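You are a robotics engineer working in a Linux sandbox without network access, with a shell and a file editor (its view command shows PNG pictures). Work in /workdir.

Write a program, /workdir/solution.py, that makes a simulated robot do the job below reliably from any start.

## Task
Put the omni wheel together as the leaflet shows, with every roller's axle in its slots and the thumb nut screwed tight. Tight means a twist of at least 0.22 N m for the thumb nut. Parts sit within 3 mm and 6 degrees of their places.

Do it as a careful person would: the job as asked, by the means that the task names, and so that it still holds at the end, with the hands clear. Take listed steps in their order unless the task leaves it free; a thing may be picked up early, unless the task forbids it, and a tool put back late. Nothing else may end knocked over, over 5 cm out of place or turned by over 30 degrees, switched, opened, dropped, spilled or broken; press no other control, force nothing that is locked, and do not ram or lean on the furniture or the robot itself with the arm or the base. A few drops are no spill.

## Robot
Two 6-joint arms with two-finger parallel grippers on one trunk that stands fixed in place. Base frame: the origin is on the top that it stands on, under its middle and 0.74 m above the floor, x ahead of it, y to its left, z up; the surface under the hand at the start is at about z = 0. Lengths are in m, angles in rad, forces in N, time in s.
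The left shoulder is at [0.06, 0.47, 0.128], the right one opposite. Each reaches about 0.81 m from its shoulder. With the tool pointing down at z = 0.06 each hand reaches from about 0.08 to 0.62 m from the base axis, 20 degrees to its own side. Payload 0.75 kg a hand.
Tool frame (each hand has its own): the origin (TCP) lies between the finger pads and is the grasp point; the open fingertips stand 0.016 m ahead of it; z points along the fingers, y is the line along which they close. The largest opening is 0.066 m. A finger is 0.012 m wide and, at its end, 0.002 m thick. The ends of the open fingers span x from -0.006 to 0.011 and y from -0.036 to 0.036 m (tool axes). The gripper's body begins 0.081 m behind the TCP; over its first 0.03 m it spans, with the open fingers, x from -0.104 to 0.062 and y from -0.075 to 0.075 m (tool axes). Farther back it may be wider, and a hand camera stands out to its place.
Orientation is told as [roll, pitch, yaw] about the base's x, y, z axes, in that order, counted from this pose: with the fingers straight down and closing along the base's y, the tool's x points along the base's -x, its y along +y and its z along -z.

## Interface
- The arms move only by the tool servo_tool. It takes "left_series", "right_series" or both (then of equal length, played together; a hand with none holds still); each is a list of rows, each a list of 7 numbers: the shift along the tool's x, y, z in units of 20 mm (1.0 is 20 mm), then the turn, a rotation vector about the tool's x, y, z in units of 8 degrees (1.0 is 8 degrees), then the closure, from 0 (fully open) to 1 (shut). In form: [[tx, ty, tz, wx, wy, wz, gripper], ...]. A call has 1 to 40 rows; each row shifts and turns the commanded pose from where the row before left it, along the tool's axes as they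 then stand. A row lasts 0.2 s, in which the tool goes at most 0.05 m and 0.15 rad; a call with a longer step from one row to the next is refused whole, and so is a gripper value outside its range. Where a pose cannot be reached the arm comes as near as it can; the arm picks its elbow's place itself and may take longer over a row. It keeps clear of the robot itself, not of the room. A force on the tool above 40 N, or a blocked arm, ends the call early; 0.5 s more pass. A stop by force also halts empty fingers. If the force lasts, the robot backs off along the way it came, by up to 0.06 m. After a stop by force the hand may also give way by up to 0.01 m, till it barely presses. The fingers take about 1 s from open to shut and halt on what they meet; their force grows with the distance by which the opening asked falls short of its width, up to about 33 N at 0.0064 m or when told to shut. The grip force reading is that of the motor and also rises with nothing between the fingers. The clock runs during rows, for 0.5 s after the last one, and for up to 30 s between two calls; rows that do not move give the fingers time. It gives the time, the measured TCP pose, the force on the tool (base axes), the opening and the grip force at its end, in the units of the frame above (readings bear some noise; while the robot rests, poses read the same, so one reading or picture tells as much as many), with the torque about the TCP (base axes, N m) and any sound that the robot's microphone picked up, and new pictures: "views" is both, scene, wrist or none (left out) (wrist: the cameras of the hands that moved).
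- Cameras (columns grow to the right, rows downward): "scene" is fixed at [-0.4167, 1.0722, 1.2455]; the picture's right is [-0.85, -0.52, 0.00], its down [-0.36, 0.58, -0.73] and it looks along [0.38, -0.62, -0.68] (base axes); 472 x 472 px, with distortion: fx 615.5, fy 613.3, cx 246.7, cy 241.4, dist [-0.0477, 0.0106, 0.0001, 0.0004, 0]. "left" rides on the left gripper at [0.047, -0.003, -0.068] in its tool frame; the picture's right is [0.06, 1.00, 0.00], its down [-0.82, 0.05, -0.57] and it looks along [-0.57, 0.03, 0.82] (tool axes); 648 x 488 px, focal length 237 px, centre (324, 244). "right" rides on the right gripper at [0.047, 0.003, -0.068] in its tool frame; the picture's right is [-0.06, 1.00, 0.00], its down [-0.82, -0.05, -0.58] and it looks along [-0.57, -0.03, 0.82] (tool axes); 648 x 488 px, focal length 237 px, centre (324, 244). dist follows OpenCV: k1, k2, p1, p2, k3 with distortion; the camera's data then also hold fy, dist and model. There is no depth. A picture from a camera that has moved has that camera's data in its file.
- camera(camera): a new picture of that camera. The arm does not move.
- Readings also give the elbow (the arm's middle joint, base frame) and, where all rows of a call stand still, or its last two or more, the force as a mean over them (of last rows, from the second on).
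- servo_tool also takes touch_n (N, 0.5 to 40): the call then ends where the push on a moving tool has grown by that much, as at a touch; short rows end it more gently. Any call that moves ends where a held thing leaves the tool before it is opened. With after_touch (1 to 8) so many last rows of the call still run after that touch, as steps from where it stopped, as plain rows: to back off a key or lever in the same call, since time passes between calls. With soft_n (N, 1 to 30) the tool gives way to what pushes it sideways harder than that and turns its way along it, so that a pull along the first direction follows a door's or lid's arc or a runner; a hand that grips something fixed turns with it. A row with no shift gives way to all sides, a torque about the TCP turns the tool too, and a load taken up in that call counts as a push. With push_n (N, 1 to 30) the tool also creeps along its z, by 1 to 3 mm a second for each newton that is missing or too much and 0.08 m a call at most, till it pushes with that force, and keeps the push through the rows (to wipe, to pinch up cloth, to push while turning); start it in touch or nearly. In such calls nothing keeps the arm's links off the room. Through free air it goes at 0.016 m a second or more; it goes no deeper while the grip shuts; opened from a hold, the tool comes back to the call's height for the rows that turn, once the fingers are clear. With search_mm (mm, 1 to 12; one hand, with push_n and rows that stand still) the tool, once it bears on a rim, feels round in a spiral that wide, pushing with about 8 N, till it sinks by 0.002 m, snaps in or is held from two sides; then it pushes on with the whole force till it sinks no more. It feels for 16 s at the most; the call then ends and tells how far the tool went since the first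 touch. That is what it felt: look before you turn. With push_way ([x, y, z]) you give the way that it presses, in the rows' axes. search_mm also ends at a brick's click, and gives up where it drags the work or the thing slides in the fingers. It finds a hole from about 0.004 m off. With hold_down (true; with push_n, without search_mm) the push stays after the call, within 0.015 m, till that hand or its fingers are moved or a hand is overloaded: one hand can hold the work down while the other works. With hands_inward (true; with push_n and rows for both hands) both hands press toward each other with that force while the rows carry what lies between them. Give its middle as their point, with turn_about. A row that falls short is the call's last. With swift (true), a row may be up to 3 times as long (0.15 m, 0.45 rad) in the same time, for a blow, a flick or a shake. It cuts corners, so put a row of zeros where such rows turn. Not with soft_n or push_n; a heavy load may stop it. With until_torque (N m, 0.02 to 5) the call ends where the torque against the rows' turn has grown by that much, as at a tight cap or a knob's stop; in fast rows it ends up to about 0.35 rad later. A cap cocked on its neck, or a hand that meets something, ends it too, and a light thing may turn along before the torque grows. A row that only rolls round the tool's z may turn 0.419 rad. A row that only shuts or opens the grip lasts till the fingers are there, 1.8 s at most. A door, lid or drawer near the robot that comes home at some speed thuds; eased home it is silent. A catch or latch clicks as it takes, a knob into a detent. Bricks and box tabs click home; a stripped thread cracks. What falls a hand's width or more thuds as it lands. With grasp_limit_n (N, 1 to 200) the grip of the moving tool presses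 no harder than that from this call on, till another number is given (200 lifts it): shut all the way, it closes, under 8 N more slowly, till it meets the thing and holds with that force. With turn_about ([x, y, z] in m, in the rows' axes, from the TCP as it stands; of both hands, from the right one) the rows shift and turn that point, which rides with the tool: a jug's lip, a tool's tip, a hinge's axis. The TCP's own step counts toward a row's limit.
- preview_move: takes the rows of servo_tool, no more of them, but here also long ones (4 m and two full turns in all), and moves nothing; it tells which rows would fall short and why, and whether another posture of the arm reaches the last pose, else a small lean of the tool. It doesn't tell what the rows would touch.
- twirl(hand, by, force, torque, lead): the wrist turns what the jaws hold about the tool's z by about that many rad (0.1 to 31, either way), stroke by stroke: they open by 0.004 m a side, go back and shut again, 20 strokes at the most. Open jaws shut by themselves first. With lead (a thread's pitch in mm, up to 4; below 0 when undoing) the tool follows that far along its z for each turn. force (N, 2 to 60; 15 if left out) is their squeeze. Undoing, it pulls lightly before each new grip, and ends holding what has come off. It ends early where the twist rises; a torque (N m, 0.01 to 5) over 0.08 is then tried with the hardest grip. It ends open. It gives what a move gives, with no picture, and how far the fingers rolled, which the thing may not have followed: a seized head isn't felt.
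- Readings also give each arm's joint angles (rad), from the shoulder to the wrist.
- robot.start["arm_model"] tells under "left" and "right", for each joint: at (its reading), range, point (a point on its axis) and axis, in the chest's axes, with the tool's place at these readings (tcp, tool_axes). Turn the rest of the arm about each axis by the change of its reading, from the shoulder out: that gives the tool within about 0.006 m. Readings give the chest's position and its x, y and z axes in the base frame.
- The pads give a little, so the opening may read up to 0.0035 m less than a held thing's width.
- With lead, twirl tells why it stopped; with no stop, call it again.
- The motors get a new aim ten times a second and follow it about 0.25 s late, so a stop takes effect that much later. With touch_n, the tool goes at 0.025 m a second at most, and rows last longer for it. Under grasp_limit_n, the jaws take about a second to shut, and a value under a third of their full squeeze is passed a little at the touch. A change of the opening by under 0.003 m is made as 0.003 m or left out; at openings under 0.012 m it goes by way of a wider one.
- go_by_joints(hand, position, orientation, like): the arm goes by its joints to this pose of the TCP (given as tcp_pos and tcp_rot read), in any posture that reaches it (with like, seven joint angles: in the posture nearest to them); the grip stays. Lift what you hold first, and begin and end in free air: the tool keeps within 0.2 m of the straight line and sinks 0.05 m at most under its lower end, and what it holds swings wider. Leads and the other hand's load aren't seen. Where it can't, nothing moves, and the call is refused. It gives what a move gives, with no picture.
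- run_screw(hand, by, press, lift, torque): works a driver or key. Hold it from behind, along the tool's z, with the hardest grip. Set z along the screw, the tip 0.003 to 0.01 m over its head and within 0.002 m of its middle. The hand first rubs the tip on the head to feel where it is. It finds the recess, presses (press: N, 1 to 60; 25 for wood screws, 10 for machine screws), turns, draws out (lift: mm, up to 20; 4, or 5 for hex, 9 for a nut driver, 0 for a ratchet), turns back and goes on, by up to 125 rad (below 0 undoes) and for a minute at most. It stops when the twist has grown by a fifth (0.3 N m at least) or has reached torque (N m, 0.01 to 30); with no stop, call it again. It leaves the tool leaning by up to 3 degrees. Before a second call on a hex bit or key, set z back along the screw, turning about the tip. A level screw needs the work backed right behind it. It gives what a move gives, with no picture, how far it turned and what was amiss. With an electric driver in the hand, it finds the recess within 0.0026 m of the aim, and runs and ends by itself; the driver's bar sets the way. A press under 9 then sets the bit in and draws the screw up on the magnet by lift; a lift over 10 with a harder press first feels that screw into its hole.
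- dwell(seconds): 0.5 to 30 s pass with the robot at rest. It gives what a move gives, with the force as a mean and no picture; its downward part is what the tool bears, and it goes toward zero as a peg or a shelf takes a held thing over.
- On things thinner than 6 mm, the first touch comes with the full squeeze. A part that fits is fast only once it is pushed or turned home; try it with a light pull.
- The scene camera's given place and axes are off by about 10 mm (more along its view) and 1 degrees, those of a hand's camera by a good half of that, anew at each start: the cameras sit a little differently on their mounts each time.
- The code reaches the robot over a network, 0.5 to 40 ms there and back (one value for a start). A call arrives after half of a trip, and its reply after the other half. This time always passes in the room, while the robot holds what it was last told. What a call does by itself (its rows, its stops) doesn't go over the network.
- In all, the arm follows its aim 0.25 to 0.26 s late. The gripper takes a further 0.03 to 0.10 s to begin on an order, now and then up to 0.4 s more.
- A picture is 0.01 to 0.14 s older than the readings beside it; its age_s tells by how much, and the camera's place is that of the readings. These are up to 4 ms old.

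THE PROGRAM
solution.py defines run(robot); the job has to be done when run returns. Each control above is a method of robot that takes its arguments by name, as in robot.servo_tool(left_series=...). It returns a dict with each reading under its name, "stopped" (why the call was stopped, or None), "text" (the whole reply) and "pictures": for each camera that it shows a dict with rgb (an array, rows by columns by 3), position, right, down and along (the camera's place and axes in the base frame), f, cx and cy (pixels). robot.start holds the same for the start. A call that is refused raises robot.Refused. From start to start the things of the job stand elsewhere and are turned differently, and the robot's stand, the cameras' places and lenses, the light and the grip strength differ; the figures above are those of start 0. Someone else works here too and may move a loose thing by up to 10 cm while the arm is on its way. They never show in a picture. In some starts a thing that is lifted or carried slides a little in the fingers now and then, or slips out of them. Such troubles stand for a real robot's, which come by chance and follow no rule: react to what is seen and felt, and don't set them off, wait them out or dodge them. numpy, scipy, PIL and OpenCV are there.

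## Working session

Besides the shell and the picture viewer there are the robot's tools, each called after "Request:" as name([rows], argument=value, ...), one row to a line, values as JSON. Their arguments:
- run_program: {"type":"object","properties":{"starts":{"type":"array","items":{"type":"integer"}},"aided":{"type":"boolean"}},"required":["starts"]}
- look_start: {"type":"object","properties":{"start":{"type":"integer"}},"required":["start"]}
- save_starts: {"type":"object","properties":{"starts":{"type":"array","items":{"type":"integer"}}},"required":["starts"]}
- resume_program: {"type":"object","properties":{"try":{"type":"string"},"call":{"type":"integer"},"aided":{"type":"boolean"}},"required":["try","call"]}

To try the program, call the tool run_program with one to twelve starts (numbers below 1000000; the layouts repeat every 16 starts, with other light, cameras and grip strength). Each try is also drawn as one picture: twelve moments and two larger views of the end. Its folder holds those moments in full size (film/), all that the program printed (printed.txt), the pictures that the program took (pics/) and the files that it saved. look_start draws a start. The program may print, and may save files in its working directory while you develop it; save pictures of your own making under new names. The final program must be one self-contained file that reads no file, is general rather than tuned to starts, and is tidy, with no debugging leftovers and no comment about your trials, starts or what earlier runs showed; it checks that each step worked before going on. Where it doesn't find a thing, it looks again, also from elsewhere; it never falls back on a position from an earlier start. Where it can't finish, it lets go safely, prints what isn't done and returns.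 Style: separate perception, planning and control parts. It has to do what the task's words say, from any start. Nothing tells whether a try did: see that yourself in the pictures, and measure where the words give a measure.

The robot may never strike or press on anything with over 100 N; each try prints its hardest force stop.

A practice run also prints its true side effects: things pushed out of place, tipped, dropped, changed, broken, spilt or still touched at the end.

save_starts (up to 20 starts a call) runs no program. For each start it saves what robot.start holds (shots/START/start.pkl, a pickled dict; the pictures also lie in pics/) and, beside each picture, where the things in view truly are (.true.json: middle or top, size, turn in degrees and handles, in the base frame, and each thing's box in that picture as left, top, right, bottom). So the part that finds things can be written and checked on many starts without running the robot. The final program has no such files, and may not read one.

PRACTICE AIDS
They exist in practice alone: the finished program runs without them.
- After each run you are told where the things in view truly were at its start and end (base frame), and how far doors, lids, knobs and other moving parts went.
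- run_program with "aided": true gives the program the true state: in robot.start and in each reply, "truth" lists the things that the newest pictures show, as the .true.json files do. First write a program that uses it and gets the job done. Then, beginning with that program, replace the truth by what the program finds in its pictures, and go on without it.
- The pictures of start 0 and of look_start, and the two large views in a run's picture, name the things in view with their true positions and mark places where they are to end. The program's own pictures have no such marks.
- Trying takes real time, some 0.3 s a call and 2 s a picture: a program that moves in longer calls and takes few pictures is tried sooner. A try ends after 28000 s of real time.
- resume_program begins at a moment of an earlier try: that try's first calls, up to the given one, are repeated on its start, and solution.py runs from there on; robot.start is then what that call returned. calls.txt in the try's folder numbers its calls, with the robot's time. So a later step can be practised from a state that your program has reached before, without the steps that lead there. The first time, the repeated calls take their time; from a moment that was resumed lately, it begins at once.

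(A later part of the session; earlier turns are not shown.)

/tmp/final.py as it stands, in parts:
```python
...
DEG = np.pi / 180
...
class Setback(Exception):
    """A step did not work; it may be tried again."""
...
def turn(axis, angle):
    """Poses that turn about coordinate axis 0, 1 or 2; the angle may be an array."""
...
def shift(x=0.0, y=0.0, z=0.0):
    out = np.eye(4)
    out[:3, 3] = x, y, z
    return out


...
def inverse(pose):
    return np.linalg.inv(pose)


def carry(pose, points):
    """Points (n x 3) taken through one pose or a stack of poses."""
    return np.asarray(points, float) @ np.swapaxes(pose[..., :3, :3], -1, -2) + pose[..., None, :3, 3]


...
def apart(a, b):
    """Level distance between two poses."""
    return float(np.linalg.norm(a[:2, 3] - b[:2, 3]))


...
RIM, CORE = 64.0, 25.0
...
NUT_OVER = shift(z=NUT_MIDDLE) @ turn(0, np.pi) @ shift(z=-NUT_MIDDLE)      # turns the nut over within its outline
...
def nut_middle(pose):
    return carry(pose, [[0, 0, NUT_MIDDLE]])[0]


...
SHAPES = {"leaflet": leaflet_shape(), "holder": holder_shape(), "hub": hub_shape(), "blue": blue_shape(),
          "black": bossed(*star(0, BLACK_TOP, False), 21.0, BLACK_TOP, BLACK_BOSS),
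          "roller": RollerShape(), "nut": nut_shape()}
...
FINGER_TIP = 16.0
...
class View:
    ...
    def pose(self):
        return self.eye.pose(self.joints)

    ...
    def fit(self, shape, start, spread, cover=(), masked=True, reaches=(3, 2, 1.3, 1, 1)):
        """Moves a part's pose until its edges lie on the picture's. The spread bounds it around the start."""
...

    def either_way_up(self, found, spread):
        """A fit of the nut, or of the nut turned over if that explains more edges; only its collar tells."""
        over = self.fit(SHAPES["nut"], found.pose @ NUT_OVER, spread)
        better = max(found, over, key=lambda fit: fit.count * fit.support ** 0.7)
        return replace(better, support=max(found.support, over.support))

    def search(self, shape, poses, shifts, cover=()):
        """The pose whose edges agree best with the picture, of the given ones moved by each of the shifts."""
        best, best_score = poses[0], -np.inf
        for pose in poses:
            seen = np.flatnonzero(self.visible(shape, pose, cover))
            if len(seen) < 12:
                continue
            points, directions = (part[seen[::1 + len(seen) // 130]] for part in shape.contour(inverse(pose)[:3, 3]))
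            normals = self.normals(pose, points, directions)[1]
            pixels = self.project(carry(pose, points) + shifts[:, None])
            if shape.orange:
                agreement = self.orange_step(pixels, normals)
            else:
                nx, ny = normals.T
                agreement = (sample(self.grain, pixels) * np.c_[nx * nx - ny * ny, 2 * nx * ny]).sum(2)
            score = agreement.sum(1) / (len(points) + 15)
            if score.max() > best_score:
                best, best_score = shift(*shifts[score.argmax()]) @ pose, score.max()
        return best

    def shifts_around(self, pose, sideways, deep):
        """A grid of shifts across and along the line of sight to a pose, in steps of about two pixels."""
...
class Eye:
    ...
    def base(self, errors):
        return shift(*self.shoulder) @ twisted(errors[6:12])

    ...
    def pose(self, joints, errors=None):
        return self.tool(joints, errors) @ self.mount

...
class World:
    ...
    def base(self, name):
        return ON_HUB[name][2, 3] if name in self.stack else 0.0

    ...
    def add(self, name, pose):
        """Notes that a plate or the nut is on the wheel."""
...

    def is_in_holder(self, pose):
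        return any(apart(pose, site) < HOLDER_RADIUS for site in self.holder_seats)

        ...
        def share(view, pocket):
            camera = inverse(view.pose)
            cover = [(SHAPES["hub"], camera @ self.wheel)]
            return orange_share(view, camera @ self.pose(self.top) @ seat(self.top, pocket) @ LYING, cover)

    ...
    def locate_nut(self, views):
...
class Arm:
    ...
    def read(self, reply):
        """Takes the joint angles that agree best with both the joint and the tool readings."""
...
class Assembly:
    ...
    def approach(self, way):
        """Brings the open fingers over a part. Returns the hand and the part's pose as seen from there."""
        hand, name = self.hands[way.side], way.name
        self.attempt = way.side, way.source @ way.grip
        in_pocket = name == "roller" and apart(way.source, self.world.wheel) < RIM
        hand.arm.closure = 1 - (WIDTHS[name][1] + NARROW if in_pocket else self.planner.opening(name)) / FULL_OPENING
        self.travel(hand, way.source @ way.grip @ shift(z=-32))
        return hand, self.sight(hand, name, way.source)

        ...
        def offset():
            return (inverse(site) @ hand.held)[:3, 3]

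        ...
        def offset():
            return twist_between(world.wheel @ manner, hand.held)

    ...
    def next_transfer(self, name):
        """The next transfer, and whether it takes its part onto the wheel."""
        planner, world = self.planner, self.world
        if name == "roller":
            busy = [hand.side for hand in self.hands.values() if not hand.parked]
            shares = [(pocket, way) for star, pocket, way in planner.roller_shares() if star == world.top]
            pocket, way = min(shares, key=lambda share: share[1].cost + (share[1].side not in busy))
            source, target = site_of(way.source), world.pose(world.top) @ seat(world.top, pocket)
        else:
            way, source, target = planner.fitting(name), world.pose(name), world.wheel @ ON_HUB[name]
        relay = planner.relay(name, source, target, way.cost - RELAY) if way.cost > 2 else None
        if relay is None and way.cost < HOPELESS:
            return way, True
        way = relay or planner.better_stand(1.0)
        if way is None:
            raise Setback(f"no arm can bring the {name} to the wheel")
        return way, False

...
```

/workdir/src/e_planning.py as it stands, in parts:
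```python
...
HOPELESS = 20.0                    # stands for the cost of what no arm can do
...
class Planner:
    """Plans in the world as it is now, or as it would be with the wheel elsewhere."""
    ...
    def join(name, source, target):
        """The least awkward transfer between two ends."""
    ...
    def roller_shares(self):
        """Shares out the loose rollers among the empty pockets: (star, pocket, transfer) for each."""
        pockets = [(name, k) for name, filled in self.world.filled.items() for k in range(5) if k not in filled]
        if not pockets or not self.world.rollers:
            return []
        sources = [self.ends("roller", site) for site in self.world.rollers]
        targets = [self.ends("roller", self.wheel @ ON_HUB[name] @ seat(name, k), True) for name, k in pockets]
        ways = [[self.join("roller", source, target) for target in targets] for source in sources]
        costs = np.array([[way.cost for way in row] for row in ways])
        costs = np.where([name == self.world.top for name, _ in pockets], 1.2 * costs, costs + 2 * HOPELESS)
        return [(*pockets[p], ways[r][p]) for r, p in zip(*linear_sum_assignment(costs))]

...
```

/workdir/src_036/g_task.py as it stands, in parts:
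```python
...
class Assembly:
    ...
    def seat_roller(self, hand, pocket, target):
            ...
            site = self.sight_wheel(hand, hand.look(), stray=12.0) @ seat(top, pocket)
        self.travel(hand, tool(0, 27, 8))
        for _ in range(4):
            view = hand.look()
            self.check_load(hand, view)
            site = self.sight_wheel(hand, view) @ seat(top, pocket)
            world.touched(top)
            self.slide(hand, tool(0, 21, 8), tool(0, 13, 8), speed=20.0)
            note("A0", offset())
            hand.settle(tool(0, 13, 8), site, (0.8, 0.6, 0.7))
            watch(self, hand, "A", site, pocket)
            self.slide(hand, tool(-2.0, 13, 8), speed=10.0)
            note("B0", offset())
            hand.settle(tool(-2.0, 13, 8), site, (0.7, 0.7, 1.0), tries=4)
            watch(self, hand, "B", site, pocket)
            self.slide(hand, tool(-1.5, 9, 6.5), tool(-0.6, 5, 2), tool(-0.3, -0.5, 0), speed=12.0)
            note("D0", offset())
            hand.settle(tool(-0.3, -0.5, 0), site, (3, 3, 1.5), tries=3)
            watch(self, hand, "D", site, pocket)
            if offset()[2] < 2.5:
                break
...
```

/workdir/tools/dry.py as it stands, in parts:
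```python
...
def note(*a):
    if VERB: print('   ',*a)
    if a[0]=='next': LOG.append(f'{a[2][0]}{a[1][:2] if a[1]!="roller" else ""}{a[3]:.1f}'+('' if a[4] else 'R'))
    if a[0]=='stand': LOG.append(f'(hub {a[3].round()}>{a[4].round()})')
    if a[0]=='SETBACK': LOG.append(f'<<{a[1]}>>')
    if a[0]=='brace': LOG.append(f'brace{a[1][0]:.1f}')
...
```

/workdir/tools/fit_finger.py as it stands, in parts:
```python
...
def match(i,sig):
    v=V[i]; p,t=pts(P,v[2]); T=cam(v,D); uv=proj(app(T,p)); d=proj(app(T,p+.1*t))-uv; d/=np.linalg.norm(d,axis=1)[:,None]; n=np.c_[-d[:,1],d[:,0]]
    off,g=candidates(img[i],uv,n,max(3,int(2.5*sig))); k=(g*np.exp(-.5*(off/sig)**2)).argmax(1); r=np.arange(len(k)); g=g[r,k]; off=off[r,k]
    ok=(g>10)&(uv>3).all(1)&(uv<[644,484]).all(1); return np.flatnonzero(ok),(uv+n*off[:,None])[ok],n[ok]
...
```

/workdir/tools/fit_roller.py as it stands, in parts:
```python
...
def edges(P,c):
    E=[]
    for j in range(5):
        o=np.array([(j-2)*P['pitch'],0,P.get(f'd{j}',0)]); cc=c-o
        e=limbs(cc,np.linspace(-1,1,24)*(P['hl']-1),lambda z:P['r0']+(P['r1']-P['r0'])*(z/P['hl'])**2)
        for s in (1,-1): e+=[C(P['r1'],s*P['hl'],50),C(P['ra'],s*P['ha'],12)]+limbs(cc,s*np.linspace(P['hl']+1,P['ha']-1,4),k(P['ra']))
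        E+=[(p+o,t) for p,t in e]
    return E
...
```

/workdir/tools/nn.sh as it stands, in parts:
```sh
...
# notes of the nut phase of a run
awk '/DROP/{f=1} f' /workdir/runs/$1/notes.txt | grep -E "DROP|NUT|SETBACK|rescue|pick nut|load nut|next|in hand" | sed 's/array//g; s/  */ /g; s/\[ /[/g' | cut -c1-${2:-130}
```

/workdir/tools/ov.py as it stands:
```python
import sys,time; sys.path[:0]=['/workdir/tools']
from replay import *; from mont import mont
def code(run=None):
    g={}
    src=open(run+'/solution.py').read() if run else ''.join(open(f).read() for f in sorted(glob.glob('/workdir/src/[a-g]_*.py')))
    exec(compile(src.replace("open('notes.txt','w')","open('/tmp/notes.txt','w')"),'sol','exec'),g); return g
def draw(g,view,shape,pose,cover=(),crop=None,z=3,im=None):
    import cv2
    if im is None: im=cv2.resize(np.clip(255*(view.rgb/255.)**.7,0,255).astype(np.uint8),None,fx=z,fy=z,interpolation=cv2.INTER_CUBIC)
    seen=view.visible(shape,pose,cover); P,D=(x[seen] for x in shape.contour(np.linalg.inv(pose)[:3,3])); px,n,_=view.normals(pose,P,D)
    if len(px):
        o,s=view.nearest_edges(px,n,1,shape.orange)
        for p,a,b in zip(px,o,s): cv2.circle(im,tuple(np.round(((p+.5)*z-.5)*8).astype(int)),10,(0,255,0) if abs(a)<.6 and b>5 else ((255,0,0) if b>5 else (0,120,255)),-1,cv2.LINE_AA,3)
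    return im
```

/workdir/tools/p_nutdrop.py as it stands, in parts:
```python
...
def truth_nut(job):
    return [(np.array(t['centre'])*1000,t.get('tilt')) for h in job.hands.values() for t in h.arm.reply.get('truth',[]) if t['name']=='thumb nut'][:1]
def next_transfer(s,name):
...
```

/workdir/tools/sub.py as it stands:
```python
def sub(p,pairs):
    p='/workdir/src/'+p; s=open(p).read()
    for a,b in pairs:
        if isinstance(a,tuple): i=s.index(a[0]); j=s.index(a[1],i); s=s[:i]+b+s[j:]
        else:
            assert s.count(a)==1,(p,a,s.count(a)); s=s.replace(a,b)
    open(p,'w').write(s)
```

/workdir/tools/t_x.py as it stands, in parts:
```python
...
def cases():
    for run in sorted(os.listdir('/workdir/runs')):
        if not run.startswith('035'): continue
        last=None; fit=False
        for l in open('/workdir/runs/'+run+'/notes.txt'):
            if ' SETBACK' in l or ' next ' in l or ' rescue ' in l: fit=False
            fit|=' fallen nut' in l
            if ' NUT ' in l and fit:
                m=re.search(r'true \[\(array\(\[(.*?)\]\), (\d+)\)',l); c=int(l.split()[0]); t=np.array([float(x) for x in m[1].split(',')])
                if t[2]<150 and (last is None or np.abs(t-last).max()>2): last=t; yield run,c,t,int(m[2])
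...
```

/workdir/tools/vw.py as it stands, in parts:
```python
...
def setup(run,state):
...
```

View /workdir/view/a.png

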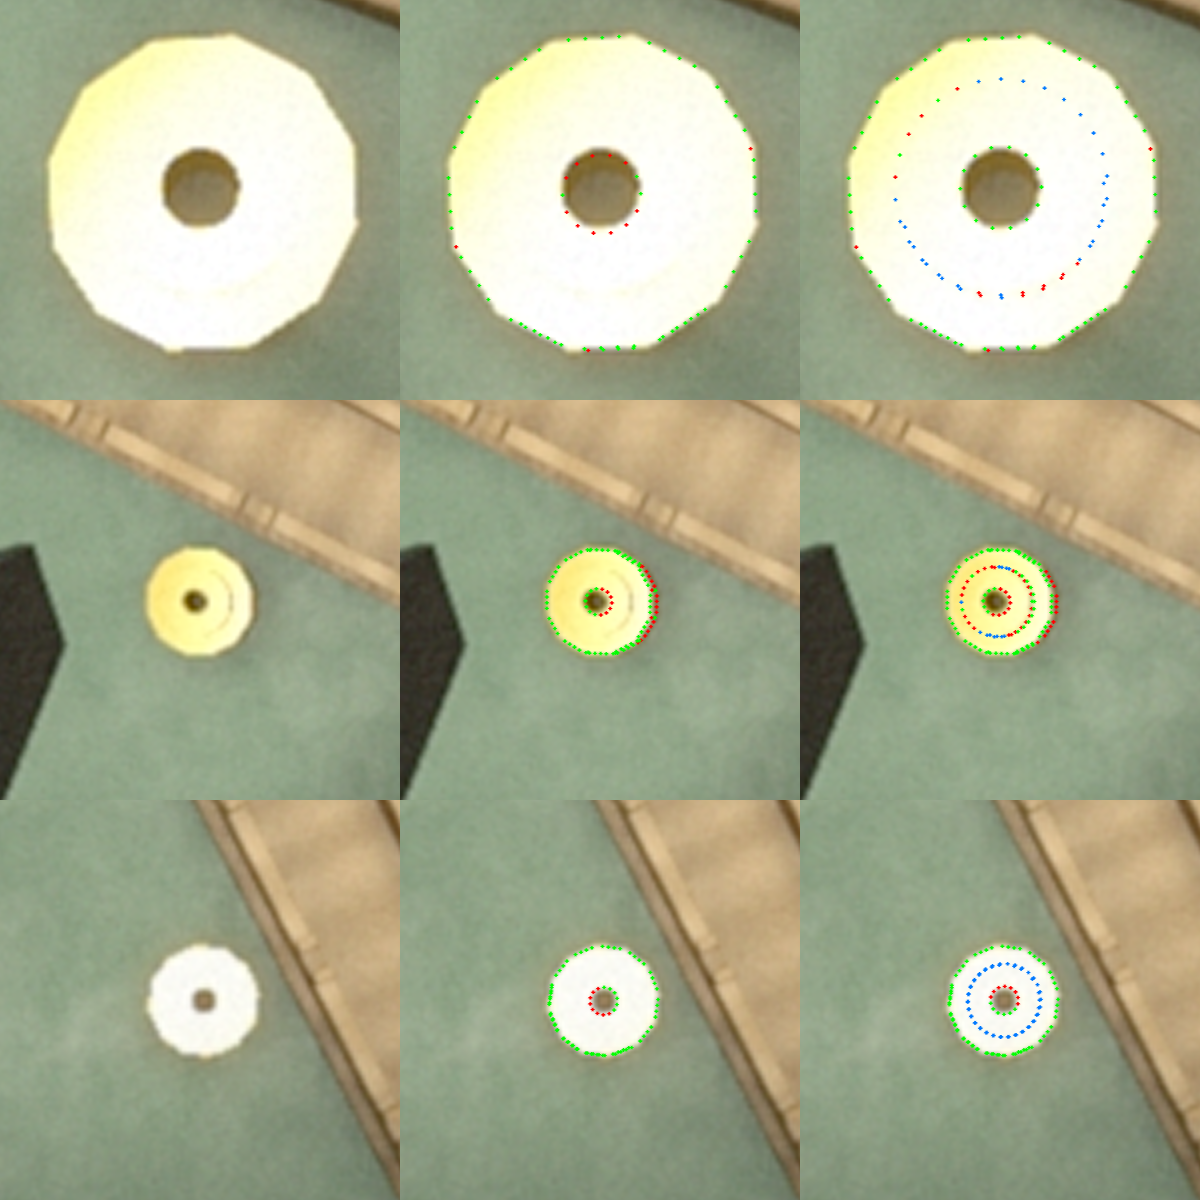

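```bash
cd /workdir/tools; cat > t_z.py <<'EOF'
from vw import *
import sys
runs=sorted(glob.glob('/workdir/runs/03[1-7]_*'))[int(sys.argv[1])::2]; out=[]
for run in runs:
    run=run.split('/')[-1]
    if not os.path.exists(f'/workdir/runs/{run}/notes.txt') or not glob.glob(f'/workdir/runs/{run}/state_*'): continue
    N=open(f'/workdir/runs/{run}/notes.txt').read().splitlines()
    calls={}
    for l in N:
        p=l.split()
        if len(p)>3 and p[0].isdigit(): calls.setdefault(int(p[0]),[]).append(' '.join(p[2:]))
    want=[c for c,ls in calls.items() if len(ls)<=3 and (ls[0].startswith('nut  ') or re.match(r'nut [01]\.',ls[0]) or ls[0].startswith('fallen nut') or ls[0].startswith('load nut'))]
    for c in want:
        try:
            w,eyes,views=setup(run,c); v=views(c,c)[0]
        except Exception as e: print('skip',run,c,repr(e)[:60]); continue
        kind=calls[c][0].split()[0]
        t=[x for x in v.truth if x['name']=='thumb nut']; tilt=t[0].get('tilt') if t else None
        if tilt is not None and 15<tilt<165: continue
        if kind=='load': base=inverse(v.eye.mount)@shift(0,0,FINGER_TIP+2)@turn(0,np.pi)@shift(z=-4)@turn(2,15*DEG)
        else: base=inverse(v.eye.mount)@shift(0,0,FINGER_TIP+34)@turn(0,np.pi)@shift(z=-4)@turn(2,15*DEG)
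        if kind!='load':
            up=v.pose@base; base=inverse(v.pose)@shift(*up[:3,3])
        turned=base@turn(2,np.array([0,10,20])*DEG); spread=[0.1,0.1,0.2,10,10,10] if kind=='load' else [0.03,0.03,0.2,10,10,10]
        a=v.fit(SHAPES['nut'],v.search(SHAPES['nut'],turned,v.shifts_around(turned[0],14,14)),spread)
        b=v.fit(SHAPES['nut'],a.pose@NUT_OVER,spread)
        if max(a.support,b.support)<0.55: continue
        print(run,c,kind,tilt,f'{a.support:.2f} {a.count} {b.support:.2f} {b.count} z {nut_middle(v.pose@a.pose)[2]:.1f} {nut_middle(v.pose@b.pose)[2]:.1f}',flush=True)
EOF
(timeout 400 python3 t_z.py 0 > /tmp/z0.txt 2>&1 &) ; timeout 400 python3 t_z.py 1 > /tmp/z1.txt 2>&1; sleep 10; wc -l /tmp/z?.txt; grep -c skip /tmp/z?.txt; tail -3 /tmp/z0.txt
```

```text
  189 /tmp/z0.txt
  221 /tmp/z1.txt
  410 total
/tmp/z0.txt:0
/tmp/z1.txt:0
037_start331 469 fallen None 0.57 65 0.84 114 z 4.4 4.3
037_start331 472 fallen None 0.40 47 0.87 118 z 6.7 4.3
037_start331 528 nut 0 0.88 89 0.57 84 z 9.0 8.9
```

```bash
cd /workdir/tools; cat /tmp/z0.txt /tmp/z1.txt | python3 -c "
import sys,numpy as np
R=[l.split() for l in sys.stdin if ' z ' in l]
for kind in ('nut','fallen','load'):
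    print('=====',kind)
    r=[x for x in R if x[2]==kind]
    v=[(int(x[7])/max(int(x[5]),1),float(x[6])/max(float(x[4]),.01),x) for x in r]
    v.sort(key=lambda t:-(t[0]*t[1]**0.7))
    print(len(v))
    for a,b,x in v[:{'nut':32,'fallen':0,'load':22}[kind]]: print(f'{a*b**.7:.2f} {a*b**.35:.2f} {a:.2f}',' '.join(x))
    if kind=='fallen':
        for a,b,x in v[::-1][:14]: print(f'{a*b**.7:.2f} {a*b**.35:.2f} {a:.2f}',' '.join(x))
"
```

```text
===== nut
261
1.99 1.88 1.77 033_start211 20 nut None 0.74 73 0.88 129 z 4.8 5.0
1.98 1.86 1.75 032_start211 1327 nut None 0.70 71 0.84 124 z 4.6 4.6
1.96 1.84 1.73 035_start324 550 nut 180 0.74 75 0.88 130 z 5.9 5.8
1.90 1.80 1.70 032_start211 415 nut None 0.75 76 0.88 129 z 4.5 4.4
1.86 1.77 1.68 032_start211 1026 nut None 0.71 72 0.82 121 z 5.2 5.1
1.85 1.76 1.67 032_start211 826 nut None 0.72 73 0.83 122 z 5.3 5.2
1.79 1.71 1.64 032_start211 1349 nut None 0.74 75 0.84 123 z 4.6 4.4
1.77 1.70 1.63 032_start211 798 nut None 0.72 73 0.81 119 z 5.1 5.0
1.72 1.66 1.61 032_start211 1145 nut None 0.75 76 0.83 122 z 4.8 4.7
1.71 1.66 1.61 032_start211 611 nut None 0.73 74 0.80 119 z 4.3 4.3
1.71 1.66 1.60 032_start211 776 nut None 0.72 73 0.79 117 z 4.2 4.2
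1.70 1.64 1.59 036_start423 424 nut None 0.69 70 0.76 111 z 5.5 5.5
1.68 1.63 1.58 032_start211 396 nut None 0.78 79 0.85 125 z 5.1 5.2
1.66 1.62 1.57 032_start211 1123 nut None 0.74 75 0.80 118 z 4.4 4.5
1.65 1.61 1.57 032_start211 633 nut None 0.75 76 0.81 119 z 5.0 4.9
1.65 1.61 1.57 032_start211 1004 nut None 0.75 76 0.81 119 z 4.7 4.8
1.63 1.59 1.56 037_start324 552 nut 180 0.71 72 0.76 112 z 4.9 4.7
1.54 1.52 1.51 036_start423 378 nut None 0.68 69 0.70 104 z 5.2 5.1
1.49 1.49 1.48 032_start211 412 nut None 0.70 71 0.71 105 z 4.9 5.0
1.35 1.40 1.44 037_start330 446 nut 180 0.79 63 0.72 91 z 6.3 6.2
1.17 1.25 1.34 034_start324 1148 nut 180 0.86 65 0.71 87 z 6.5 6.4
1.14 1.23 1.32 034_start324 1173 nut 180 0.91 69 0.74 91 z 6.7 6.6
0.96 1.06 1.16 036_start414 355 nut None 0.84 67 0.64 78 z 8.7 8.2
0.93 1.04 1.16 037_start323 408 nut 180 0.96 73 0.70 85 z 6.4 6.3
0.92 1.01 1.11 034_start330 479 nut 0 0.70 71 0.53 79 z 9.2 9.2
0.91 1.00 1.11 036_start418 353 nut None 0.76 63 0.57 70 z 9.1 8.3
0.87 0.96 1.06 034_start326 622 nut 0 0.65 66 0.49 70 z 9.4 8.6
0.87 0.98 1.10 034_start323 723 nut 0 0.90 70 0.64 77 z 8.5 8.0
0.84 0.94 1.05 035_start321 1022 nut 0 0.78 77 0.57 81 z 10.0 9.9
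0.84 0.94 1.05 036_start412 321 nut None 0.72 73 0.52 77 z 9.6 9.4
0.83 0.95 1.08 031_start103 338 nut None 0.90 72 0.62 78 z 8.4 7.9
0.82 0.93 1.04 032_start218 467 nut None 0.69 70 0.49 73 z 8.7 8.5
===== fallen
94
0.47 0.58 0.72 035_start321 1347 fallen 0 0.87 83 0.47 60 z 16.0 14.4
0.48 0.59 0.73 035_start321 1350 fallen 0 0.81 78 0.45 57 z 16.0 14.2
0.54 0.67 0.82 035_start321 1276 fallen 0 0.75 65 0.42 53 z 15.5 15.0
0.56 0.68 0.81 035_start321 1784 fallen 0 0.78 70 0.46 57 z 15.6 14.3
0.56 0.69 0.83 034_start320 417 fallen 0 0.77 78 0.44 65 z 69.4 69.4
0.58 0.70 0.85 034_start325 523 fallen 7 0.90 91 0.52 77 z 66.4 66.5
0.58 0.70 0.84 034_start325 521 fallen 7 0.89 90 0.52 76 z 66.2 66.2
0.58 0.70 0.84 035_start321 1503 fallen 0 0.71 76 0.42 64 z 14.5 14.6
0.59 0.72 0.88 037_start326 564 fallen 9 0.62 50 0.35 44 z 67.1 65.5
0.59 0.71 0.85 035_start321 1426 fallen 0 0.66 68 0.39 58 z 14.9 14.8
0.62 0.74 0.88 034_start320 535 fallen 0 0.68 69 0.41 61 z 68.5 68.6
0.63 0.75 0.89 034_start320 537 fallen 0 0.71 72 0.43 64 z 68.3 68.5
0.65 0.76 0.90 035_start321 1429 fallen 0 0.71 72 0.44 65 z 14.7 14.6
0.66 0.77 0.90 035_start321 1506 fallen 0 0.79 84 0.50 76 z 14.6 14.7
===== load
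55
2.19 2.05 1.92 032_start211 1320 load None 0.70 53 0.84 102 z 33.0 33.0
1.89 1.82 1.76 032_start211 404 load None 0.65 49 0.72 86 z 32.8 32.8
0.90 1.03 1.17 037_start321 539 load 8 0.81 47 0.56 55 z 33.6 33.5
0.86 0.99 1.15 033_start211 107 load None 0.68 41 0.45 47 z 29.0 28.7
0.85 0.98 1.14 033_start211 51 load None 0.72 43 0.47 49 z 40.1 40.1
0.84 0.95 1.07 036_start421 351 load None 0.83 54 0.58 58 z 30.6 29.5
0.83 0.96 1.12 037_start328 454 load 2 0.85 50 0.55 56 z 37.1 37.2
0.75 0.89 1.05 037_start325 401 load 2 0.69 41 0.43 43 z 34.3 34.1
0.75 0.89 1.07 037_start324 474 load 0 0.78 45 0.47 48 z 32.4 32.3
0.73 0.84 0.96 036_start414 362 load None 0.70 51 0.47 49 z 31.6 28.1
0.72 0.87 1.05 033_start211 73 load None 0.73 44 0.43 46 z 33.2 33.2
0.70 0.84 1.00 037_start329 417 load 1 0.70 43 0.42 43 z 33.3 33.1
0.70 0.83 0.98 035_start321 1014 load 3 0.85 66 0.52 65 z 32.1 32.1
0.69 0.83 1.00 034_start326 447 load 2 0.64 38 0.38 38 z 31.9 31.5
0.67 0.80 0.96 031_start103 333 load None 0.80 53 0.48 51 z 24.1 22.6
0.67 0.82 1.00 036_start423 328 load None 0.97 57 0.55 57 z 30.1 30.0
0.67 0.80 0.97 034_start334 515 load 4 0.85 62 0.50 60 z 32.2 32.2
0.66 0.80 0.96 034_start324 555 load 1 0.68 50 0.40 48 z 34.2 34.3
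0.63 0.77 0.92 034_start323 777 load 1 0.82 65 0.48 60 z 29.0 28.9
0.63 0.77 0.95 031_start110 387 load None 0.92 55 0.51 52 z 32.4 32.1
0.62 0.76 0.93 035_start321 437 load 9 0.74 55 0.42 51 z 33.2 32.9
0.61 0.74 0.91 032_start210 410 load None 0.73 56 0.41 51 z 31.7 31.6
```

```bash
cd /workdir/tools; cat /tmp/z0.txt /tmp/z1.txt | python3 -c "
import sys,numpy as np
R=[l.split() for l in sys.stdin if ' z ' in l]
r=[x for x in R if x[2]=='nut']
v=[(int(x[7])/max(int(x[5]),1)*(float(x[6])/max(float(x[4]),.01))**.7,float(x[9]),x) for x in r]
up=[t for t in v if t[0]<1]
print(len(up)); up.sort(key=lambda t:t[1])
for a,z,x in up[:22]: print(f'{a:.2f}',' '.join(x))
print(np.percentile([t[1] for t in up],[5,25,50,75,95,100]))
"
```

```text
239
0.65 035_start322 903 nut 0 0.80 81 0.50 73 z -4.5 -4.9
0.63 035_start322 888 nut 0 0.87 88 0.54 77 z -2.3 -2.5
0.62 035_start322 858 nut 0 0.91 92 0.55 81 z 4.7 4.5
0.60 035_start322 759 nut 0 0.79 89 0.51 73 z 5.6 5.5
0.61 035_start322 1164 nut 0 0.83 84 0.50 73 z 6.4 6.3
0.64 035_start322 1167 nut 0 0.80 81 0.49 73 z 6.4 6.3
0.93 037_start323 408 nut 180 0.96 73 0.70 85 z 6.4 6.3
0.59 035_start322 1099 nut 0 0.66 67 0.39 57 z 6.5 6.5
0.57 035_start322 729 nut 0 0.99 75 0.55 65 z 6.6 6.5
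0.59 035_start322 1041 nut 0 0.77 78 0.45 67 z 6.9 6.7
0.61 035_start322 1038 nut 0 0.73 74 0.44 64 z 7.0 6.9
0.53 035_start322 908 nut 0 0.59 61 0.33 49 z 7.1 7.0
0.66 035_start322 1102 nut 0 0.86 87 0.54 79 z 7.2 7.2
0.60 034_start329 816 nut 0 0.62 63 0.37 54 z 7.4 7.3
0.61 037_start322 623 nut 0 0.90 91 0.54 79 z 7.5 7.4
0.55 035_start322 974 nut 0 0.78 79 0.45 64 z 7.6 6.8
0.64 034_start325 533 nut 0 0.71 72 0.44 64 z 7.9 7.5
0.65 034_start329 786 nut 0 0.81 83 0.51 75 z 7.9 7.9
0.50 034_start325 434 nut 0 0.78 88 0.46 64 z 8.0 7.8
0.57 034_start325 554 nut 0 0.76 78 0.45 64 z 8.0 7.4
0.60 034_start324 734 nut 0 0.82 84 0.49 72 z 8.0 7.9
0.62 037_start322 590 nut 0 0.80 82 0.49 72 z 8.0 8.0
[ 7.19  8.5   8.9   9.3  10.2  10.8 ]
```

```bash
cd /workdir/tools; cp -r ../src ../src_037; cat > e_tmp.py <<'EOF'
from sub import sub
sub('c_perception.py',[(("    def either_way_up(self","    def search(self"),'''    def either_way_up(self, found, spread):
        """A fit of the nut, or of the nut turned over if that explains more edges and rests better on the table."""
        def merit(fit):
            lowest = carry(self.pose @ fit.pose, SHAPES["nut"].edges[:, :3])[:, 2].min()
            depth_error = 2.5 * (np.linalg.norm(fit.pose[:3, 3]) / 120) ** 2
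            return fit.count * fit.support ** 0.7 * (1 - 0.2 * min(abs(lowest) / depth_error, 1) ** 2)

        over = self.fit(SHAPES["nut"], found.pose @ NUT_OVER, spread)
        return replace(max(found, over, key=merit), support=max(found.support, over.support))

''')])
sub('d_world.py',[("""    def is_in_holder(self, pose):
""","""    def is_on_wheel(self, pose):
        return apart(pose, self.wheel) < RIM

    def is_in_holder(self, pose):
""")])
sub('e_planning.py',[("""        costs = np.where([name == self.world.top for name, _ in pockets], 1.2 * costs, costs + 2 * HOPELESS)
""","""        urgency = 4 * HOPELESS * np.array([[self.world.is_on_wheel(site)] for site in self.world.rollers])
        costs = np.where([name == self.world.top for name, _ in pockets], 1.2 * costs - urgency, costs + 2 * HOPELESS)
""")])
sub('g_task.py',[("""        in_pocket = name == "roller" and apart(way.source, self.world.wheel) < RIM
""","""        in_pocket = name == "roller" and self.world.is_on_wheel(way.source)
"""),("""            pocket, way = min(shares, key=lambda share: share[1].cost + (share[1].side not in busy))
""","""            in_the_way = [(pocket, way) for pocket, way in shares if world.is_on_wheel(way.source)]
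            pocket, way = min(in_the_way or shares, key=lambda share: share[1].cost + (share[1].side not in busy))
"""),("""            note("A0", offset())
""","""            note("A0", offset())
            if offset()[2] > 19:
                world.doubted.add(pocket)
                raise Setback("something is in a roller's way")
""")])
EOF
python3 e_tmp.py; python3 final.py /tmp/final.py
python3 - <<'EOF'
s=open('/workdir/tools/t_z.py').read()
s=s.replace("        print(run,c,kind","        e=v.either_way_up(a,spread); flip=(v.pose@e.pose)[2,2]<0\n        print('OVER' if flip else 'UP',run,c,kind")
open('/workdir/tools/t_z.py','w').write(s)
EOF
(timeout 400 python3 t_z.py 0 > /tmp/z0.txt 2>&1 &) ; timeout 400 python3 t_z.py 1 > /tmp/z1.txt 2>&1; sleep 8; cat /tmp/z?.txt | awk '{print $1,$4,$5}' | sort | uniq -c | awk '$4==""||$4=="None"||$4>100||$2=="OVER"'; grep -h "^OVER" /tmp/z?.txt | grep None | awk '{print $2}' | uniq -c;  grep -h "^UP" /tmp/z?.txt | awk '$5>100 && $5!="None"'
```

```text
2431 lines
      2 OVER fallen 168
      1 OVER fallen 169
      2 OVER fallen 177
      2 OVER fallen 178
     28 OVER fallen 180
     30 OVER fallen None
      2 OVER load None
      6 OVER nut 180
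     17 OVER nut None
     14 UP load None
     71 UP nut None
      3 033_start211
      7 036_start423
      3 037_start331
     36 032_start211
```

```bash
cd /workdir/tools; cat > e_tmp.py <<'EOF'
from sub import sub
sub('g_task.py',[("""                world.doubted.add(pocket)
                raise Setback("something""","""                raise Setback("something""")])
EOF
python3 e_tmp.py; cat > t_w.py <<'EOF'
from vw import *
import sys
runs=sorted(glob.glob('/workdir/runs/03[1267]_*'))[int(sys.argv[1])::2]
for run in runs:
    run=run.split('/')[-1]
    c=min(int(re.findall(r'(\d+)\.pkl',f)[0]) for f in glob.glob(f'/workdir/runs/{run}/state_*'))
    w,eyes,views=setup(run,c); before=w.nut; w.fallen={}; w.locate_nut(views(1,c))
    print(run,c,'same' if w.nut is not None and before is not None and apart(w.nut,before)<3 else ('DIFF',w.nut,before,w.fallen),flush=True)
if sys.argv[1]=='0':
    w,eyes,views=setup('037_start321',105); P=Planner(w,eyes)
    print(w.filled,[s[:3,3] for s in w.rollers if w.is_on_wheel(s)])
    for star,pocket,way in P.roller_shares(): print(star,pocket,way.side,round(way.cost,2),way.source[:3,3],w.is_on_wheel(way.source))
EOF
(timeout 400 python3 t_w.py 0 > /tmp/z0.txt 2>&1 &) ; timeout 400 python3 t_w.py 1 > /tmp/z1.txt 2>&1; sleep 12; grep -c same /tmp/z?.txt; grep -hv same /tmp/z?.txt
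```

```text
/tmp/z0.txt:24
/tmp/z1.txt:24
{'hub': {0, 1}, 'blue': set()} [array([368.7,  67.9,  16.5])]
hub 2 right 1.27 [323.9 -93.4  21. ] False
blue 1 left 0.58 [258.1 245.   21. ] False
hub 3 right 1.15 [265.5 -95.8  21. ] False
blue 3 right 0.91 [382.  -89.2  21. ] False
blue 0 left 0.51 [200.6 242.1  21. ] False
blue 2 right 0.62 [206.3 -98.   21. ] False
blue 4 left 1.02 [148.3 -99.2  21. ] False
hub 4 left 1.67 [368.7  67.9  16.5] True
```

```bash
cd /workdir/tools; python3 final.py; cd ..; sed -n 1,160p solution.py; grep -n "note\|watch\|open(\|truth\|pickle\|TODO" solution.py
```

```text
2430 lines
"""Assembles the omni wheel: hub, five rollers, blue plate, five rollers, black plate, thumb nut.

Lengths are in millimetres and angles in radians, except where the robot is called.
A pose is a 4x4 matrix; a twist is a rotation vector followed by a shift, in the pose's own axes.
"""
from dataclasses import dataclass, replace
from functools import cached_property, partial
from itertools import product

import cv2
import numpy as np
from scipy.optimize import linear_sum_assignment
from scipy.spatial import ConvexHull
from scipy.spatial.transform import Rotation

cv2.setNumThreads(1)
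DEG = np.pi / 180
UP = np.array([0.0, 0.0, 1.0])
SIDES = ("left", "right")


class Setback(Exception):
    """A step did not work; it may be tried again."""


class Correction(Setback):
    """A close look has shown that a part lies otherwise than the step was planned for."""


# ======================================================================================
# Geometry
# ======================================================================================

def turn(axis, angle):
    """Poses that turn about coordinate axis 0, 1 or 2; the angle may be an array."""
    angle = np.asarray(angle, float)
    out = np.tile(np.eye(4), angle.shape + (1, 1))
    i, j = (axis + 1) % 3, (axis + 2) % 3
    out[..., i, i] = out[..., j, j] = np.cos(angle)
    out[..., j, i] = np.sin(angle)
    out[..., i, j] = -np.sin(angle)
    return out


def shift(x=0.0, y=0.0, z=0.0):
    out = np.eye(4)
    out[:3, 3] = x, y, z
    return out


def pose_of(axes, place):
    out = shift(*place)
    out[:3, :3] = axes
    return out


def inverse(pose):
    return np.linalg.inv(pose)


def carry(pose, points):
    """Points (n x 3) taken through one pose or a stack of poses."""
    return np.asarray(points, float) @ np.swapaxes(pose[..., :3, :3], -1, -2) + pose[..., None, :3, 3]


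def twisted(twist):
    return pose_of(Rotation.from_rotvec(twist[:3]).as_matrix(), twist[3:])


def twist_between(start, end):
    step = inverse(start) @ end
    return np.concatenate([Rotation.from_matrix(step[..., :3, :3]).as_rotvec(), step[..., :3, 3]], -1)


def unit(vectors):
    return vectors / (np.linalg.norm(vectors, axis=-1, keepdims=True) + 1e-12)


def wrap(angle, period=2 * np.pi):
    return (angle + period / 2) % period - period / 2


def heading(vector):
    return np.arctan2(vector[1], vector[0])


def apart(a, b):
    """Level distance between two poses."""
    return float(np.linalg.norm(a[:2, 3] - b[:2, 3]))


def slant(pose):
    """Angle between a pose's z axis and the vertical."""
    return float(np.arccos(np.clip(pose[2, 2], -1, 1)))


# ======================================================================================
# Arm kinematics; joints are waist, shoulder, elbow, forearm roll, wrist pitch, wrist roll
# ======================================================================================

UPPER_ARM = (59.55, 0.0, 300.0)
FOREARM = 300.0
HAND = 199.7
JOINT_LOW = np.array([-2.9, -1.7, 0.5, -2.9, 0.35, -2.85])
JOINT_HIGH = np.array([2.9, 1.17, 3.0, 2.9, 2.12, 2.85])
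TOOL_ON_WRIST = shift(HAND) @ turn(1, np.pi / 2)
TOOL_DOWN = turn(1, np.pi)


def link_poses(shoulder, joints):
    """Poses of elbow, wrist and tool."""
    q = np.moveaxis(np.asarray(joints, float), -1, 0)
    elbow = shift(*shoulder) @ turn(2, q[0]) @ turn(1, q[1]) @ shift(*UPPER_ARM) @ turn(1, q[2] - np.pi / 2)
    wrist = elbow @ shift(FOREARM)
    return elbow, wrist, wrist @ turn(0, q[3]) @ turn(1, q[4]) @ turn(0, q[5]) @ TOOL_ON_WRIST


def tool_pose(shoulder, joints):
    return link_poses(shoulder, joints)[2]


def joints_for(shoulder, tool):
    """Elbow-up joint angles for one tool pose or a stack; NaN where it is out of reach."""
    wrist = tool @ inverse(TOOL_ON_WRIST)
    x, y, z = np.moveaxis(wrist[..., :3, 3] - shoulder, -1, 0)
    span, upper = np.sqrt(x * x + y * y + z * z), np.linalg.norm(UPPER_ARM)
    with np.errstate(invalid="ignore"):
        at_shoulder = np.arccos((upper ** 2 + span ** 2 - FOREARM ** 2) / (2 * upper * span))
        at_wrist = np.arccos((FOREARM ** 2 + span ** 2 - upper ** 2) / (2 * FOREARM * span))
    waist, rise = np.arctan2(y, x), np.arcsin(z / span)
    lift = np.arctan2(UPPER_ARM[2], UPPER_ARM[0]) - rise - at_shoulder
    dip = at_wrist - rise
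    rest = turn(1, -dip) @ turn(2, -waist) @ wrist
    return np.stack([waist, lift, dip - lift + np.pi / 2,
                     np.arctan2(rest[..., 1, 0], -rest[..., 2, 0]),
                     np.arccos(np.clip(rest[..., 0, 0], -1, 1)),
                     np.arctan2(rest[..., 0, 1], rest[..., 0, 2])], -1)


def joint_slack(joints):
    """Least distance of any joint from its limits; negative beyond them or out of reach."""
    return np.nan_to_num(np.minimum(joints - JOINT_LOW, JOINT_HIGH - joints).min(-1), nan=-1.0)


def gravity_load(joints):
    """The torques (N m) with which the arm's own weight pulls on its joints."""
    q = np.moveaxis(np.asarray(joints, float), -1, 0)
    dip = q[1] + q[2] - np.pi / 2
    wrist = 0.9 * (np.cos(dip) * np.cos(q[4]) * np.cos(q[3]) - np.sin(dip) * np.sin(q[4]))
    roll = 0.9 * -np.cos(dip) * np.sin(q[4]) * np.sin(q[3])
    hand = 0.9 * (np.cos(dip) * np.cos(q[4]) - np.sin(dip) * np.sin(q[4]) * np.cos(q[3]))
    elbow = hand + 4.0 * np.cos(dip)
    lift = elbow + 6.4 * np.sin(q[1] + np.arctan2(UPPER_ARM[0], UPPER_ARM[2]))
    return np.stack([0 * lift, lift, elbow, roll, wrist, 0 * lift], -1)


# ======================================================================================
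# Models of the parts; each has its own axis as z, and a star has a pocket on its x axis
# ======================================================================================
```

```bash
cd /workdir; sed -n 230,480p solution.py
```

```text
    def __init__(self, edges, blocks, flanks=()):
        self.edges = np.vstack(edges)
        self.flanks = np.vstack([np.empty((0, 3)), *flanks])
        faces = [np.unique(ConvexHull(block).equations.round(5), axis=0) for block in blocks]
        self.faces = np.vstack(faces)
        self.first_face = np.cumsum([0] + [len(f) for f in faces[:-1]])

    def contour(self, eye):
        """Edge points and directions, with the outlines of the round flanks as seen from the eye."""
        z, radius, slope = self.flanks.T
        swing = np.arccos(np.clip((radius + slope * (eye[2] - z)) / max(np.hypot(*eye[:2]), 1e-6), -1, 1))
        rows = [self.edges]
        for a in (heading(eye) + swing, heading(eye) - swing):
            c, s = np.cos(a), np.sin(a)
            rows.append(np.c_[radius * c, radius * s, z, slope * c, slope * s, np.ones_like(z)])
        rows = np.vstack(rows)
        return rows[:, :3], rows[:, 3:]

    def gap(self, points):
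        """About the least distance of each set of points (... x n x 3) from the part."""
        return np.maximum.reduceat(points @ self.faces[:, :3].T + self.faces[:, 3], self.first_face, -1).min((-1, -2))

    def hides(self, points, eye, grow):
        """Which points lie behind the part, grown by a margin, as seen from the eye."""
        here = points @ self.faces[:, :3].T + self.faces[:, 3] - grow
        there = self.faces[:, :3] @ eye + self.faces[:, 3] - grow
        with np.errstate(divide="ignore", invalid="ignore"):
            crossing = here / (here - there)
        enter = np.where(here > 0, np.where(there > 0, np.inf, crossing), 0.0)
        leave = np.where((here <= 0) & (there > 0), crossing, 1.0)
        return (np.maximum.reduceat(enter, self.first_face, 1)
                < np.minimum.reduceat(leave, self.first_face, 1)).any(1)


def flank(radius, low, high, count):
    return np.c_[np.linspace(low, high, count), np.full(count, radius), np.zeros(count)]


def star(low, high, slotted, twist=0.0):
    """Edges and blocks of a five-spoked star."""
    along = np.array([np.cos(STEP / 2), np.sin(STEP / 2)])
    across = np.array([along[1], -along[0]]) * SPOKE_HALF
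    root = along * np.sqrt(CORE ** 2 - SPOKE_HALF ** 2) + across
    neck = along * (POCKET_HALF - across[1]) / along[1] + across
    tip = np.array([np.sqrt(RIM ** 2 - POCKET_HALF ** 2), POCKET_HALF])
    half = [stroke([*tip, low], [*tip, high], 3)]
    for z in (low, high):
        half += [ring(CORE, z, 2, 0, heading(root)), stroke([*root, z], [*neck, z], 5),
                 ring(RIM, z, 7, heading(tip) + 0.01, STEP / 2)]
        if slotted and z == high:
            inner, outer = SLOT_RADIUS - SLOT_HALF, SLOT_RADIUS + SLOT_HALF
            path = [neck, (inner, POCKET_HALF), (inner, SLOT_END), (outer, SLOT_END), (outer, POCKET_HALF), tip]
            half += [stroke([*a, z], [*b, z], n) for a, b, n in zip(path, path[1:], (5, 2, 2, 2, 3))]
        else:
            half.append(stroke([*neck, z], [*tip, z], 8))
    half = np.vstack(half)
    sector = np.vstack([half, half * [1, -1, 1, 1, -1, 1]])
    side = np.array([neck, tip, ring(RIM, 0, 1, heading(tip), STEP / 2)[0, :2], along * RIM])
    head = np.vstack([side, 2 * np.outer(side @ along, along) - side])
    stem = [across, -across, neck, neck - 2 * across]
    edges, blocks = [], [prism(polygon(CORE, 15), low, high)]
    for k in range(5):
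        spin = turn(2, twist + k * STEP)
        edges.append(np.c_[carry(spin, sector[:, :3]), carry(spin, sector[:, 3:])])
        blocks += [carry(spin, prism(outline, low, high)) for outline in (head, stem)]
    return edges, blocks


def hub_shape():
    edges, blocks = star(0, HUB_TOP, True)
    edges += [ring(POST_RADIUS, HUB_TOP, 14), ring(5.46, POST_TOP, 10), ring(3.0, STUD_TOP, 8)]
    blocks += [prism(polygon(POST_RADIUS, 12), HUB_TOP, 67.8), prism(polygon(3.9, 8), 67.8, 82.5)]
    return Shape(edges, blocks, [flank(POST_RADIUS, HUB_TOP + 3, 65, 14), flank(3.9, 73, 81, 4)])


def bossed(edges, blocks, radius, low, high):
    edges = edges + [ring(radius, low, 24), ring(radius, high, 28), ring(BORE, high, 16)]
    return Shape(edges, blocks + [prism(polygon(radius, 18), low, high)], [flank(radius, low + 2, high - 2, 3)])


def blue_shape():
    lower, upper = star(0, BLUE_STEP, False, STEP / 2), star(BLUE_STEP, BLUE_TOP, True)
    return bossed(lower[0] + upper[0], lower[1] + upper[1], 15.0, BLUE_TOP, BLUE_BOSS)


class RollerShape(Shape):
    """An orange barrel with rounded rims on an axle; only the barrel's outline is looked for."""

    orange = True

    def __init__(self):
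        bulge = (BARREL - BARREL_END) / BARREL_HALF ** 2
        z = np.linspace(-1, 1, 28) * (BARREL_HALF - FILLET)
        flanks = [np.c_[z, BARREL - bulge * z ** 2, -2 * bulge * z]]
        barrel = np.vstack([prism(polygon(BARREL - bulge * h ** 2 - 0.5 * (h > 15), 14), -h, h)
                            for h in (BARREL_HALF - 0.4, 10.0, 3.0)])
        super().__init__([np.empty((0, 6))], [barrel, prism(polygon(AXLE, 6), -AXLE_HALF, AXLE_HALF)], flanks)
        self.rims = np.vstack([ring(BARREL_END - 0.75 * FILLET, end * (BARREL_HALF - FILLET), 36) for end in (-1, 1)])

    def contour(self, eye):
        points, directions = super().contour(eye)
        centres, tangents = self.rims[:, :3], self.rims[:, 3:]
        normals = unit(np.cross(tangents, centres - eye))
        normals *= np.sign(normals[:, 2:] * centres[:, 2:])
        outline = ((normals * unit(centres * [1, 1, 0])).sum(1) > -0.1) & (np.abs(normals[:, 2]) > 0.3)
        return np.vstack([points, centres + FILLET * normals]), np.vstack([directions, tangents * outline[:, None]])


def nut_shape():
    corners = polygon(NUT_RADIUS, 12)
    edges = [stroke([*corners[k - 1], z], [*corners[k], z], 4) for k in range(12) for z in (NUT_COLLAR, NUT_TOP)]
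    edges += [stroke([*c, NUT_COLLAR], [*c, NUT_TOP], 3) for c in corners]
    edges += [ring(4.2, z, 14) for z in (0, NUT_TOP)] + [ring(COLLAR_RADIUS, z, 30) for z in (0, NUT_COLLAR)]
    return Shape(edges, [prism(corners, NUT_COLLAR, NUT_TOP), prism(polygon(COLLAR_RADIUS, 18), 0, NUT_COLLAR)])


def leaflet_shape():
    """The leaflet stands like a tent; its origin is the middle of its front foot and x points behind it."""
    left, right = ([(0, y, 0), (LEAFLET_DEPTH / 2, y, LEAFLET_HEIGHT), (LEAFLET_DEPTH, y, 0)]
                   for y in (LEAFLET_HALF, -LEAFLET_HALF))
    edges = [stroke(left[0], right[0], 60), stroke(*left[:2], 30), stroke(*right[:2], 30)]
    return Shape(edges, [np.array(left + right)])


def holder_shape():
    """One seat of a holder, in the axes of a roller's site: a board with a wall under each end of the axle."""
    boxes = ((-30, 30), (-HOLDER_SEAT, -15)), ((-25, -19), (-15, 1)), ((19, 25), (-15, 1))
    return Shape([np.empty((0, 6))], [prism(product(across, (-30, 30)), *up) for across, up in boxes])


SHAPES = {"leaflet": leaflet_shape(), "holder": holder_shape(), "hub": hub_shape(), "blue": blue_shape(),
          "black": bossed(*star(0, BLACK_TOP, False), 21.0, BLACK_TOP, BLACK_BOSS),
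          "roller": RollerShape(), "nut": nut_shape()}

# One finger in the tool's axes, with y counted outward from the inner face of its tip.
FINGER_TIP = 16.0
FINGER_EDGES = np.vstack([stroke((-2.5, 0, 16), (-24.3, 6.05, -45), 30), stroke((7.6, 0, 16), (-2.5, 0, 16), 6),
                          stroke((7.6, 1.43, 16), (15.7, 19.8, -25), 30)])
FINGER_BLOCKS = (
    np.array([[-2.5, 0, 16], [7.6, 0, 16], [7.6, 1.4, 16], [-2.5, 1.4, 16],
              [-17.2, 4.1, -25], [15.7, 4.1, -25], [15.7, 19.8, -25], [-17.2, 19.8, -25]]),
    np.array([[-17.2, 4.1, -25], [15.7, 4.1, -25], [15.7, 19.8, -25], [-17.2, 19.8, -25],
              [24, 28, -36], [24, 5, -36], [26, 36, -55], [-32, 36, -66], [-32, 8, -66], [26, 8, -55]]))


def on_both_fingers(points, opening):
    moved = np.asarray(points, float) + [0, opening / 2, 0]
    return moved, moved * [1, -1, 1]


# ======================================================================================
# Perception: one picture at a time
# ======================================================================================

WORK_AREA = (-80.0, 660.0, -600.0, 600.0)       # x from, x to, y from, y to
MAP_CELL = 3.0
LONG_REACH = (5, 4, 3, 2, 1.5, 1, 1)            # pixels within which a fit looks for edges, stage by stage


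def sample(image, pixels):
    """Interpolated values of an image at pixel positions of any shape."""
    flat = pixels.reshape(-1, 2).astype(np.float32)
    grid = np.resize(flat, (-(-len(flat) // 1024), 1024, 2))
    values = cv2.remap(image, grid, None, cv2.INTER_LINEAR, borderMode=cv2.BORDER_CONSTANT)
    return values.reshape(-1, *image.shape[2:])[:len(flat)].reshape(pixels.shape[:-1] + image.shape[2:])


@dataclass
class Fit:
    pose: np.ndarray            # of the part in the camera's axes
    certainty: np.ndarray       # inverse covariance of its twist
    support: float              # share of its visible edge points that lie on an edge of the picture
    count: int                  # how many do


class View:
    """A picture of a hand's camera, with the arm's state when it was taken."""

    def __init__(self, picture, joints, opening, eye, blocked=()):
        self.rgb, self.focal = picture["rgb"], picture["f"]
        self.centre = np.array([picture["cx"], picture["cy"]]) - 0.5
        self.joints, self.opening, self.eye = joints, opening, eye
        self.blocked = blocked      # further convex blocks, in the tool's axes, that are in the way

    @property
    def pose(self):
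        return self.eye.pose(self.joints)

    def project(self, points):
        return points[..., :2] / np.maximum(points[..., 2:], 3.0) * self.focal + self.centre

    def pixels_of(self, points):
        """Where points of the base frame show."""
        return self.project(carry(inverse(self.pose), points))

    def point_at(self, pixel, height):
        """Where a pixel's ray meets a level plane."""
        pose = self.pose
        ray = pose[:3, :3] @ np.r_[(pixel - self.centre) / self.focal, 1]
        return pose[:3, 3] + ray * (height - pose[2, 3]) / min(ray[2], -1e-3)

    @cached_property
    def clear(self):
        """1 where the hand does not block the sight."""
        mask = np.ones(self.rgb.shape[:2], np.uint8)
        fingers = [block for part in FINGER_BLOCKS for block in on_both_fingers(part, self.opening)]
        for block in (*fingers, *self.blocked):
            corners = self.project(carry(inverse(self.eye.mount), block))
            cv2.fillConvexPoly(mask, cv2.convexHull(np.round(corners).astype(np.int32)), 0)
        return cv2.erode(mask, np.ones((7, 7)), borderValue=0).astype(np.float32)

    @cached_property
    def image(self):
        """The picture, smoothed a little and brought to a common brightness."""
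        level = np.percentile(self.rgb[:190:4, ::4, 1], 60)
        return cv2.GaussianBlur(self.rgb.astype(np.float32), (0, 0), 0.6) * np.float32(130 / max(level, 30))

    @cached_property
    def glare(self):
        """1 near overexposed spots, whose edges seem to lie farther out than they do."""
        return cv2.dilate((self.rgb.min(2) > 215).astype(np.float32), np.ones((7, 7)))

    @cached_property
    def tint(self):
        """Logarithms of red over green and of blue over green."""
        logs = np.log(cv2.GaussianBlur(self.rgb.astype(np.float32), (0, 0), 1.0) + 4)
        return logs[..., ::2] - logs[..., 1:2]

    def coloured(self, name):
        """1 where the picture has the table's colour, or one that differs from it as a part's does."""
        red, blue = np.moveaxis(self.tint - self.eye.table_tint, -1, 0)
        if name == "table":
            mask = np.hypot(red, blue) < 0.19
        elif name == "orange":
            mask = (red > 0.72) & (blue < -0.3)
        elif name == "brass":
            mask = (red > 0.2) & (red < 0.65) & (blue < -0.6)
        else:
            mask = (blue > 0.45) & (blue - red > 0.5)
        return mask.astype(np.float32)

    @cached_property
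    def brass(self):
        """1 where the picture shows brass, with the streaks of glare on it filled in."""
        mask = self.coloured("brass")
        return np.maximum(mask, cv2.morphologyEx(mask, cv2.MORPH_CLOSE, np.ones((21, 21))) * self.glare)

    @cached_property
    def orangeness(self):
        red, blue = np.moveaxis(self.tint - self.eye.table_tint, -1, 0)
        return (np.clip((red - 0.55) / 0.35, 0, 1) * np.clip((-blue - 0.1) / 0.3, 0, 1)).astype(np.float32)
```

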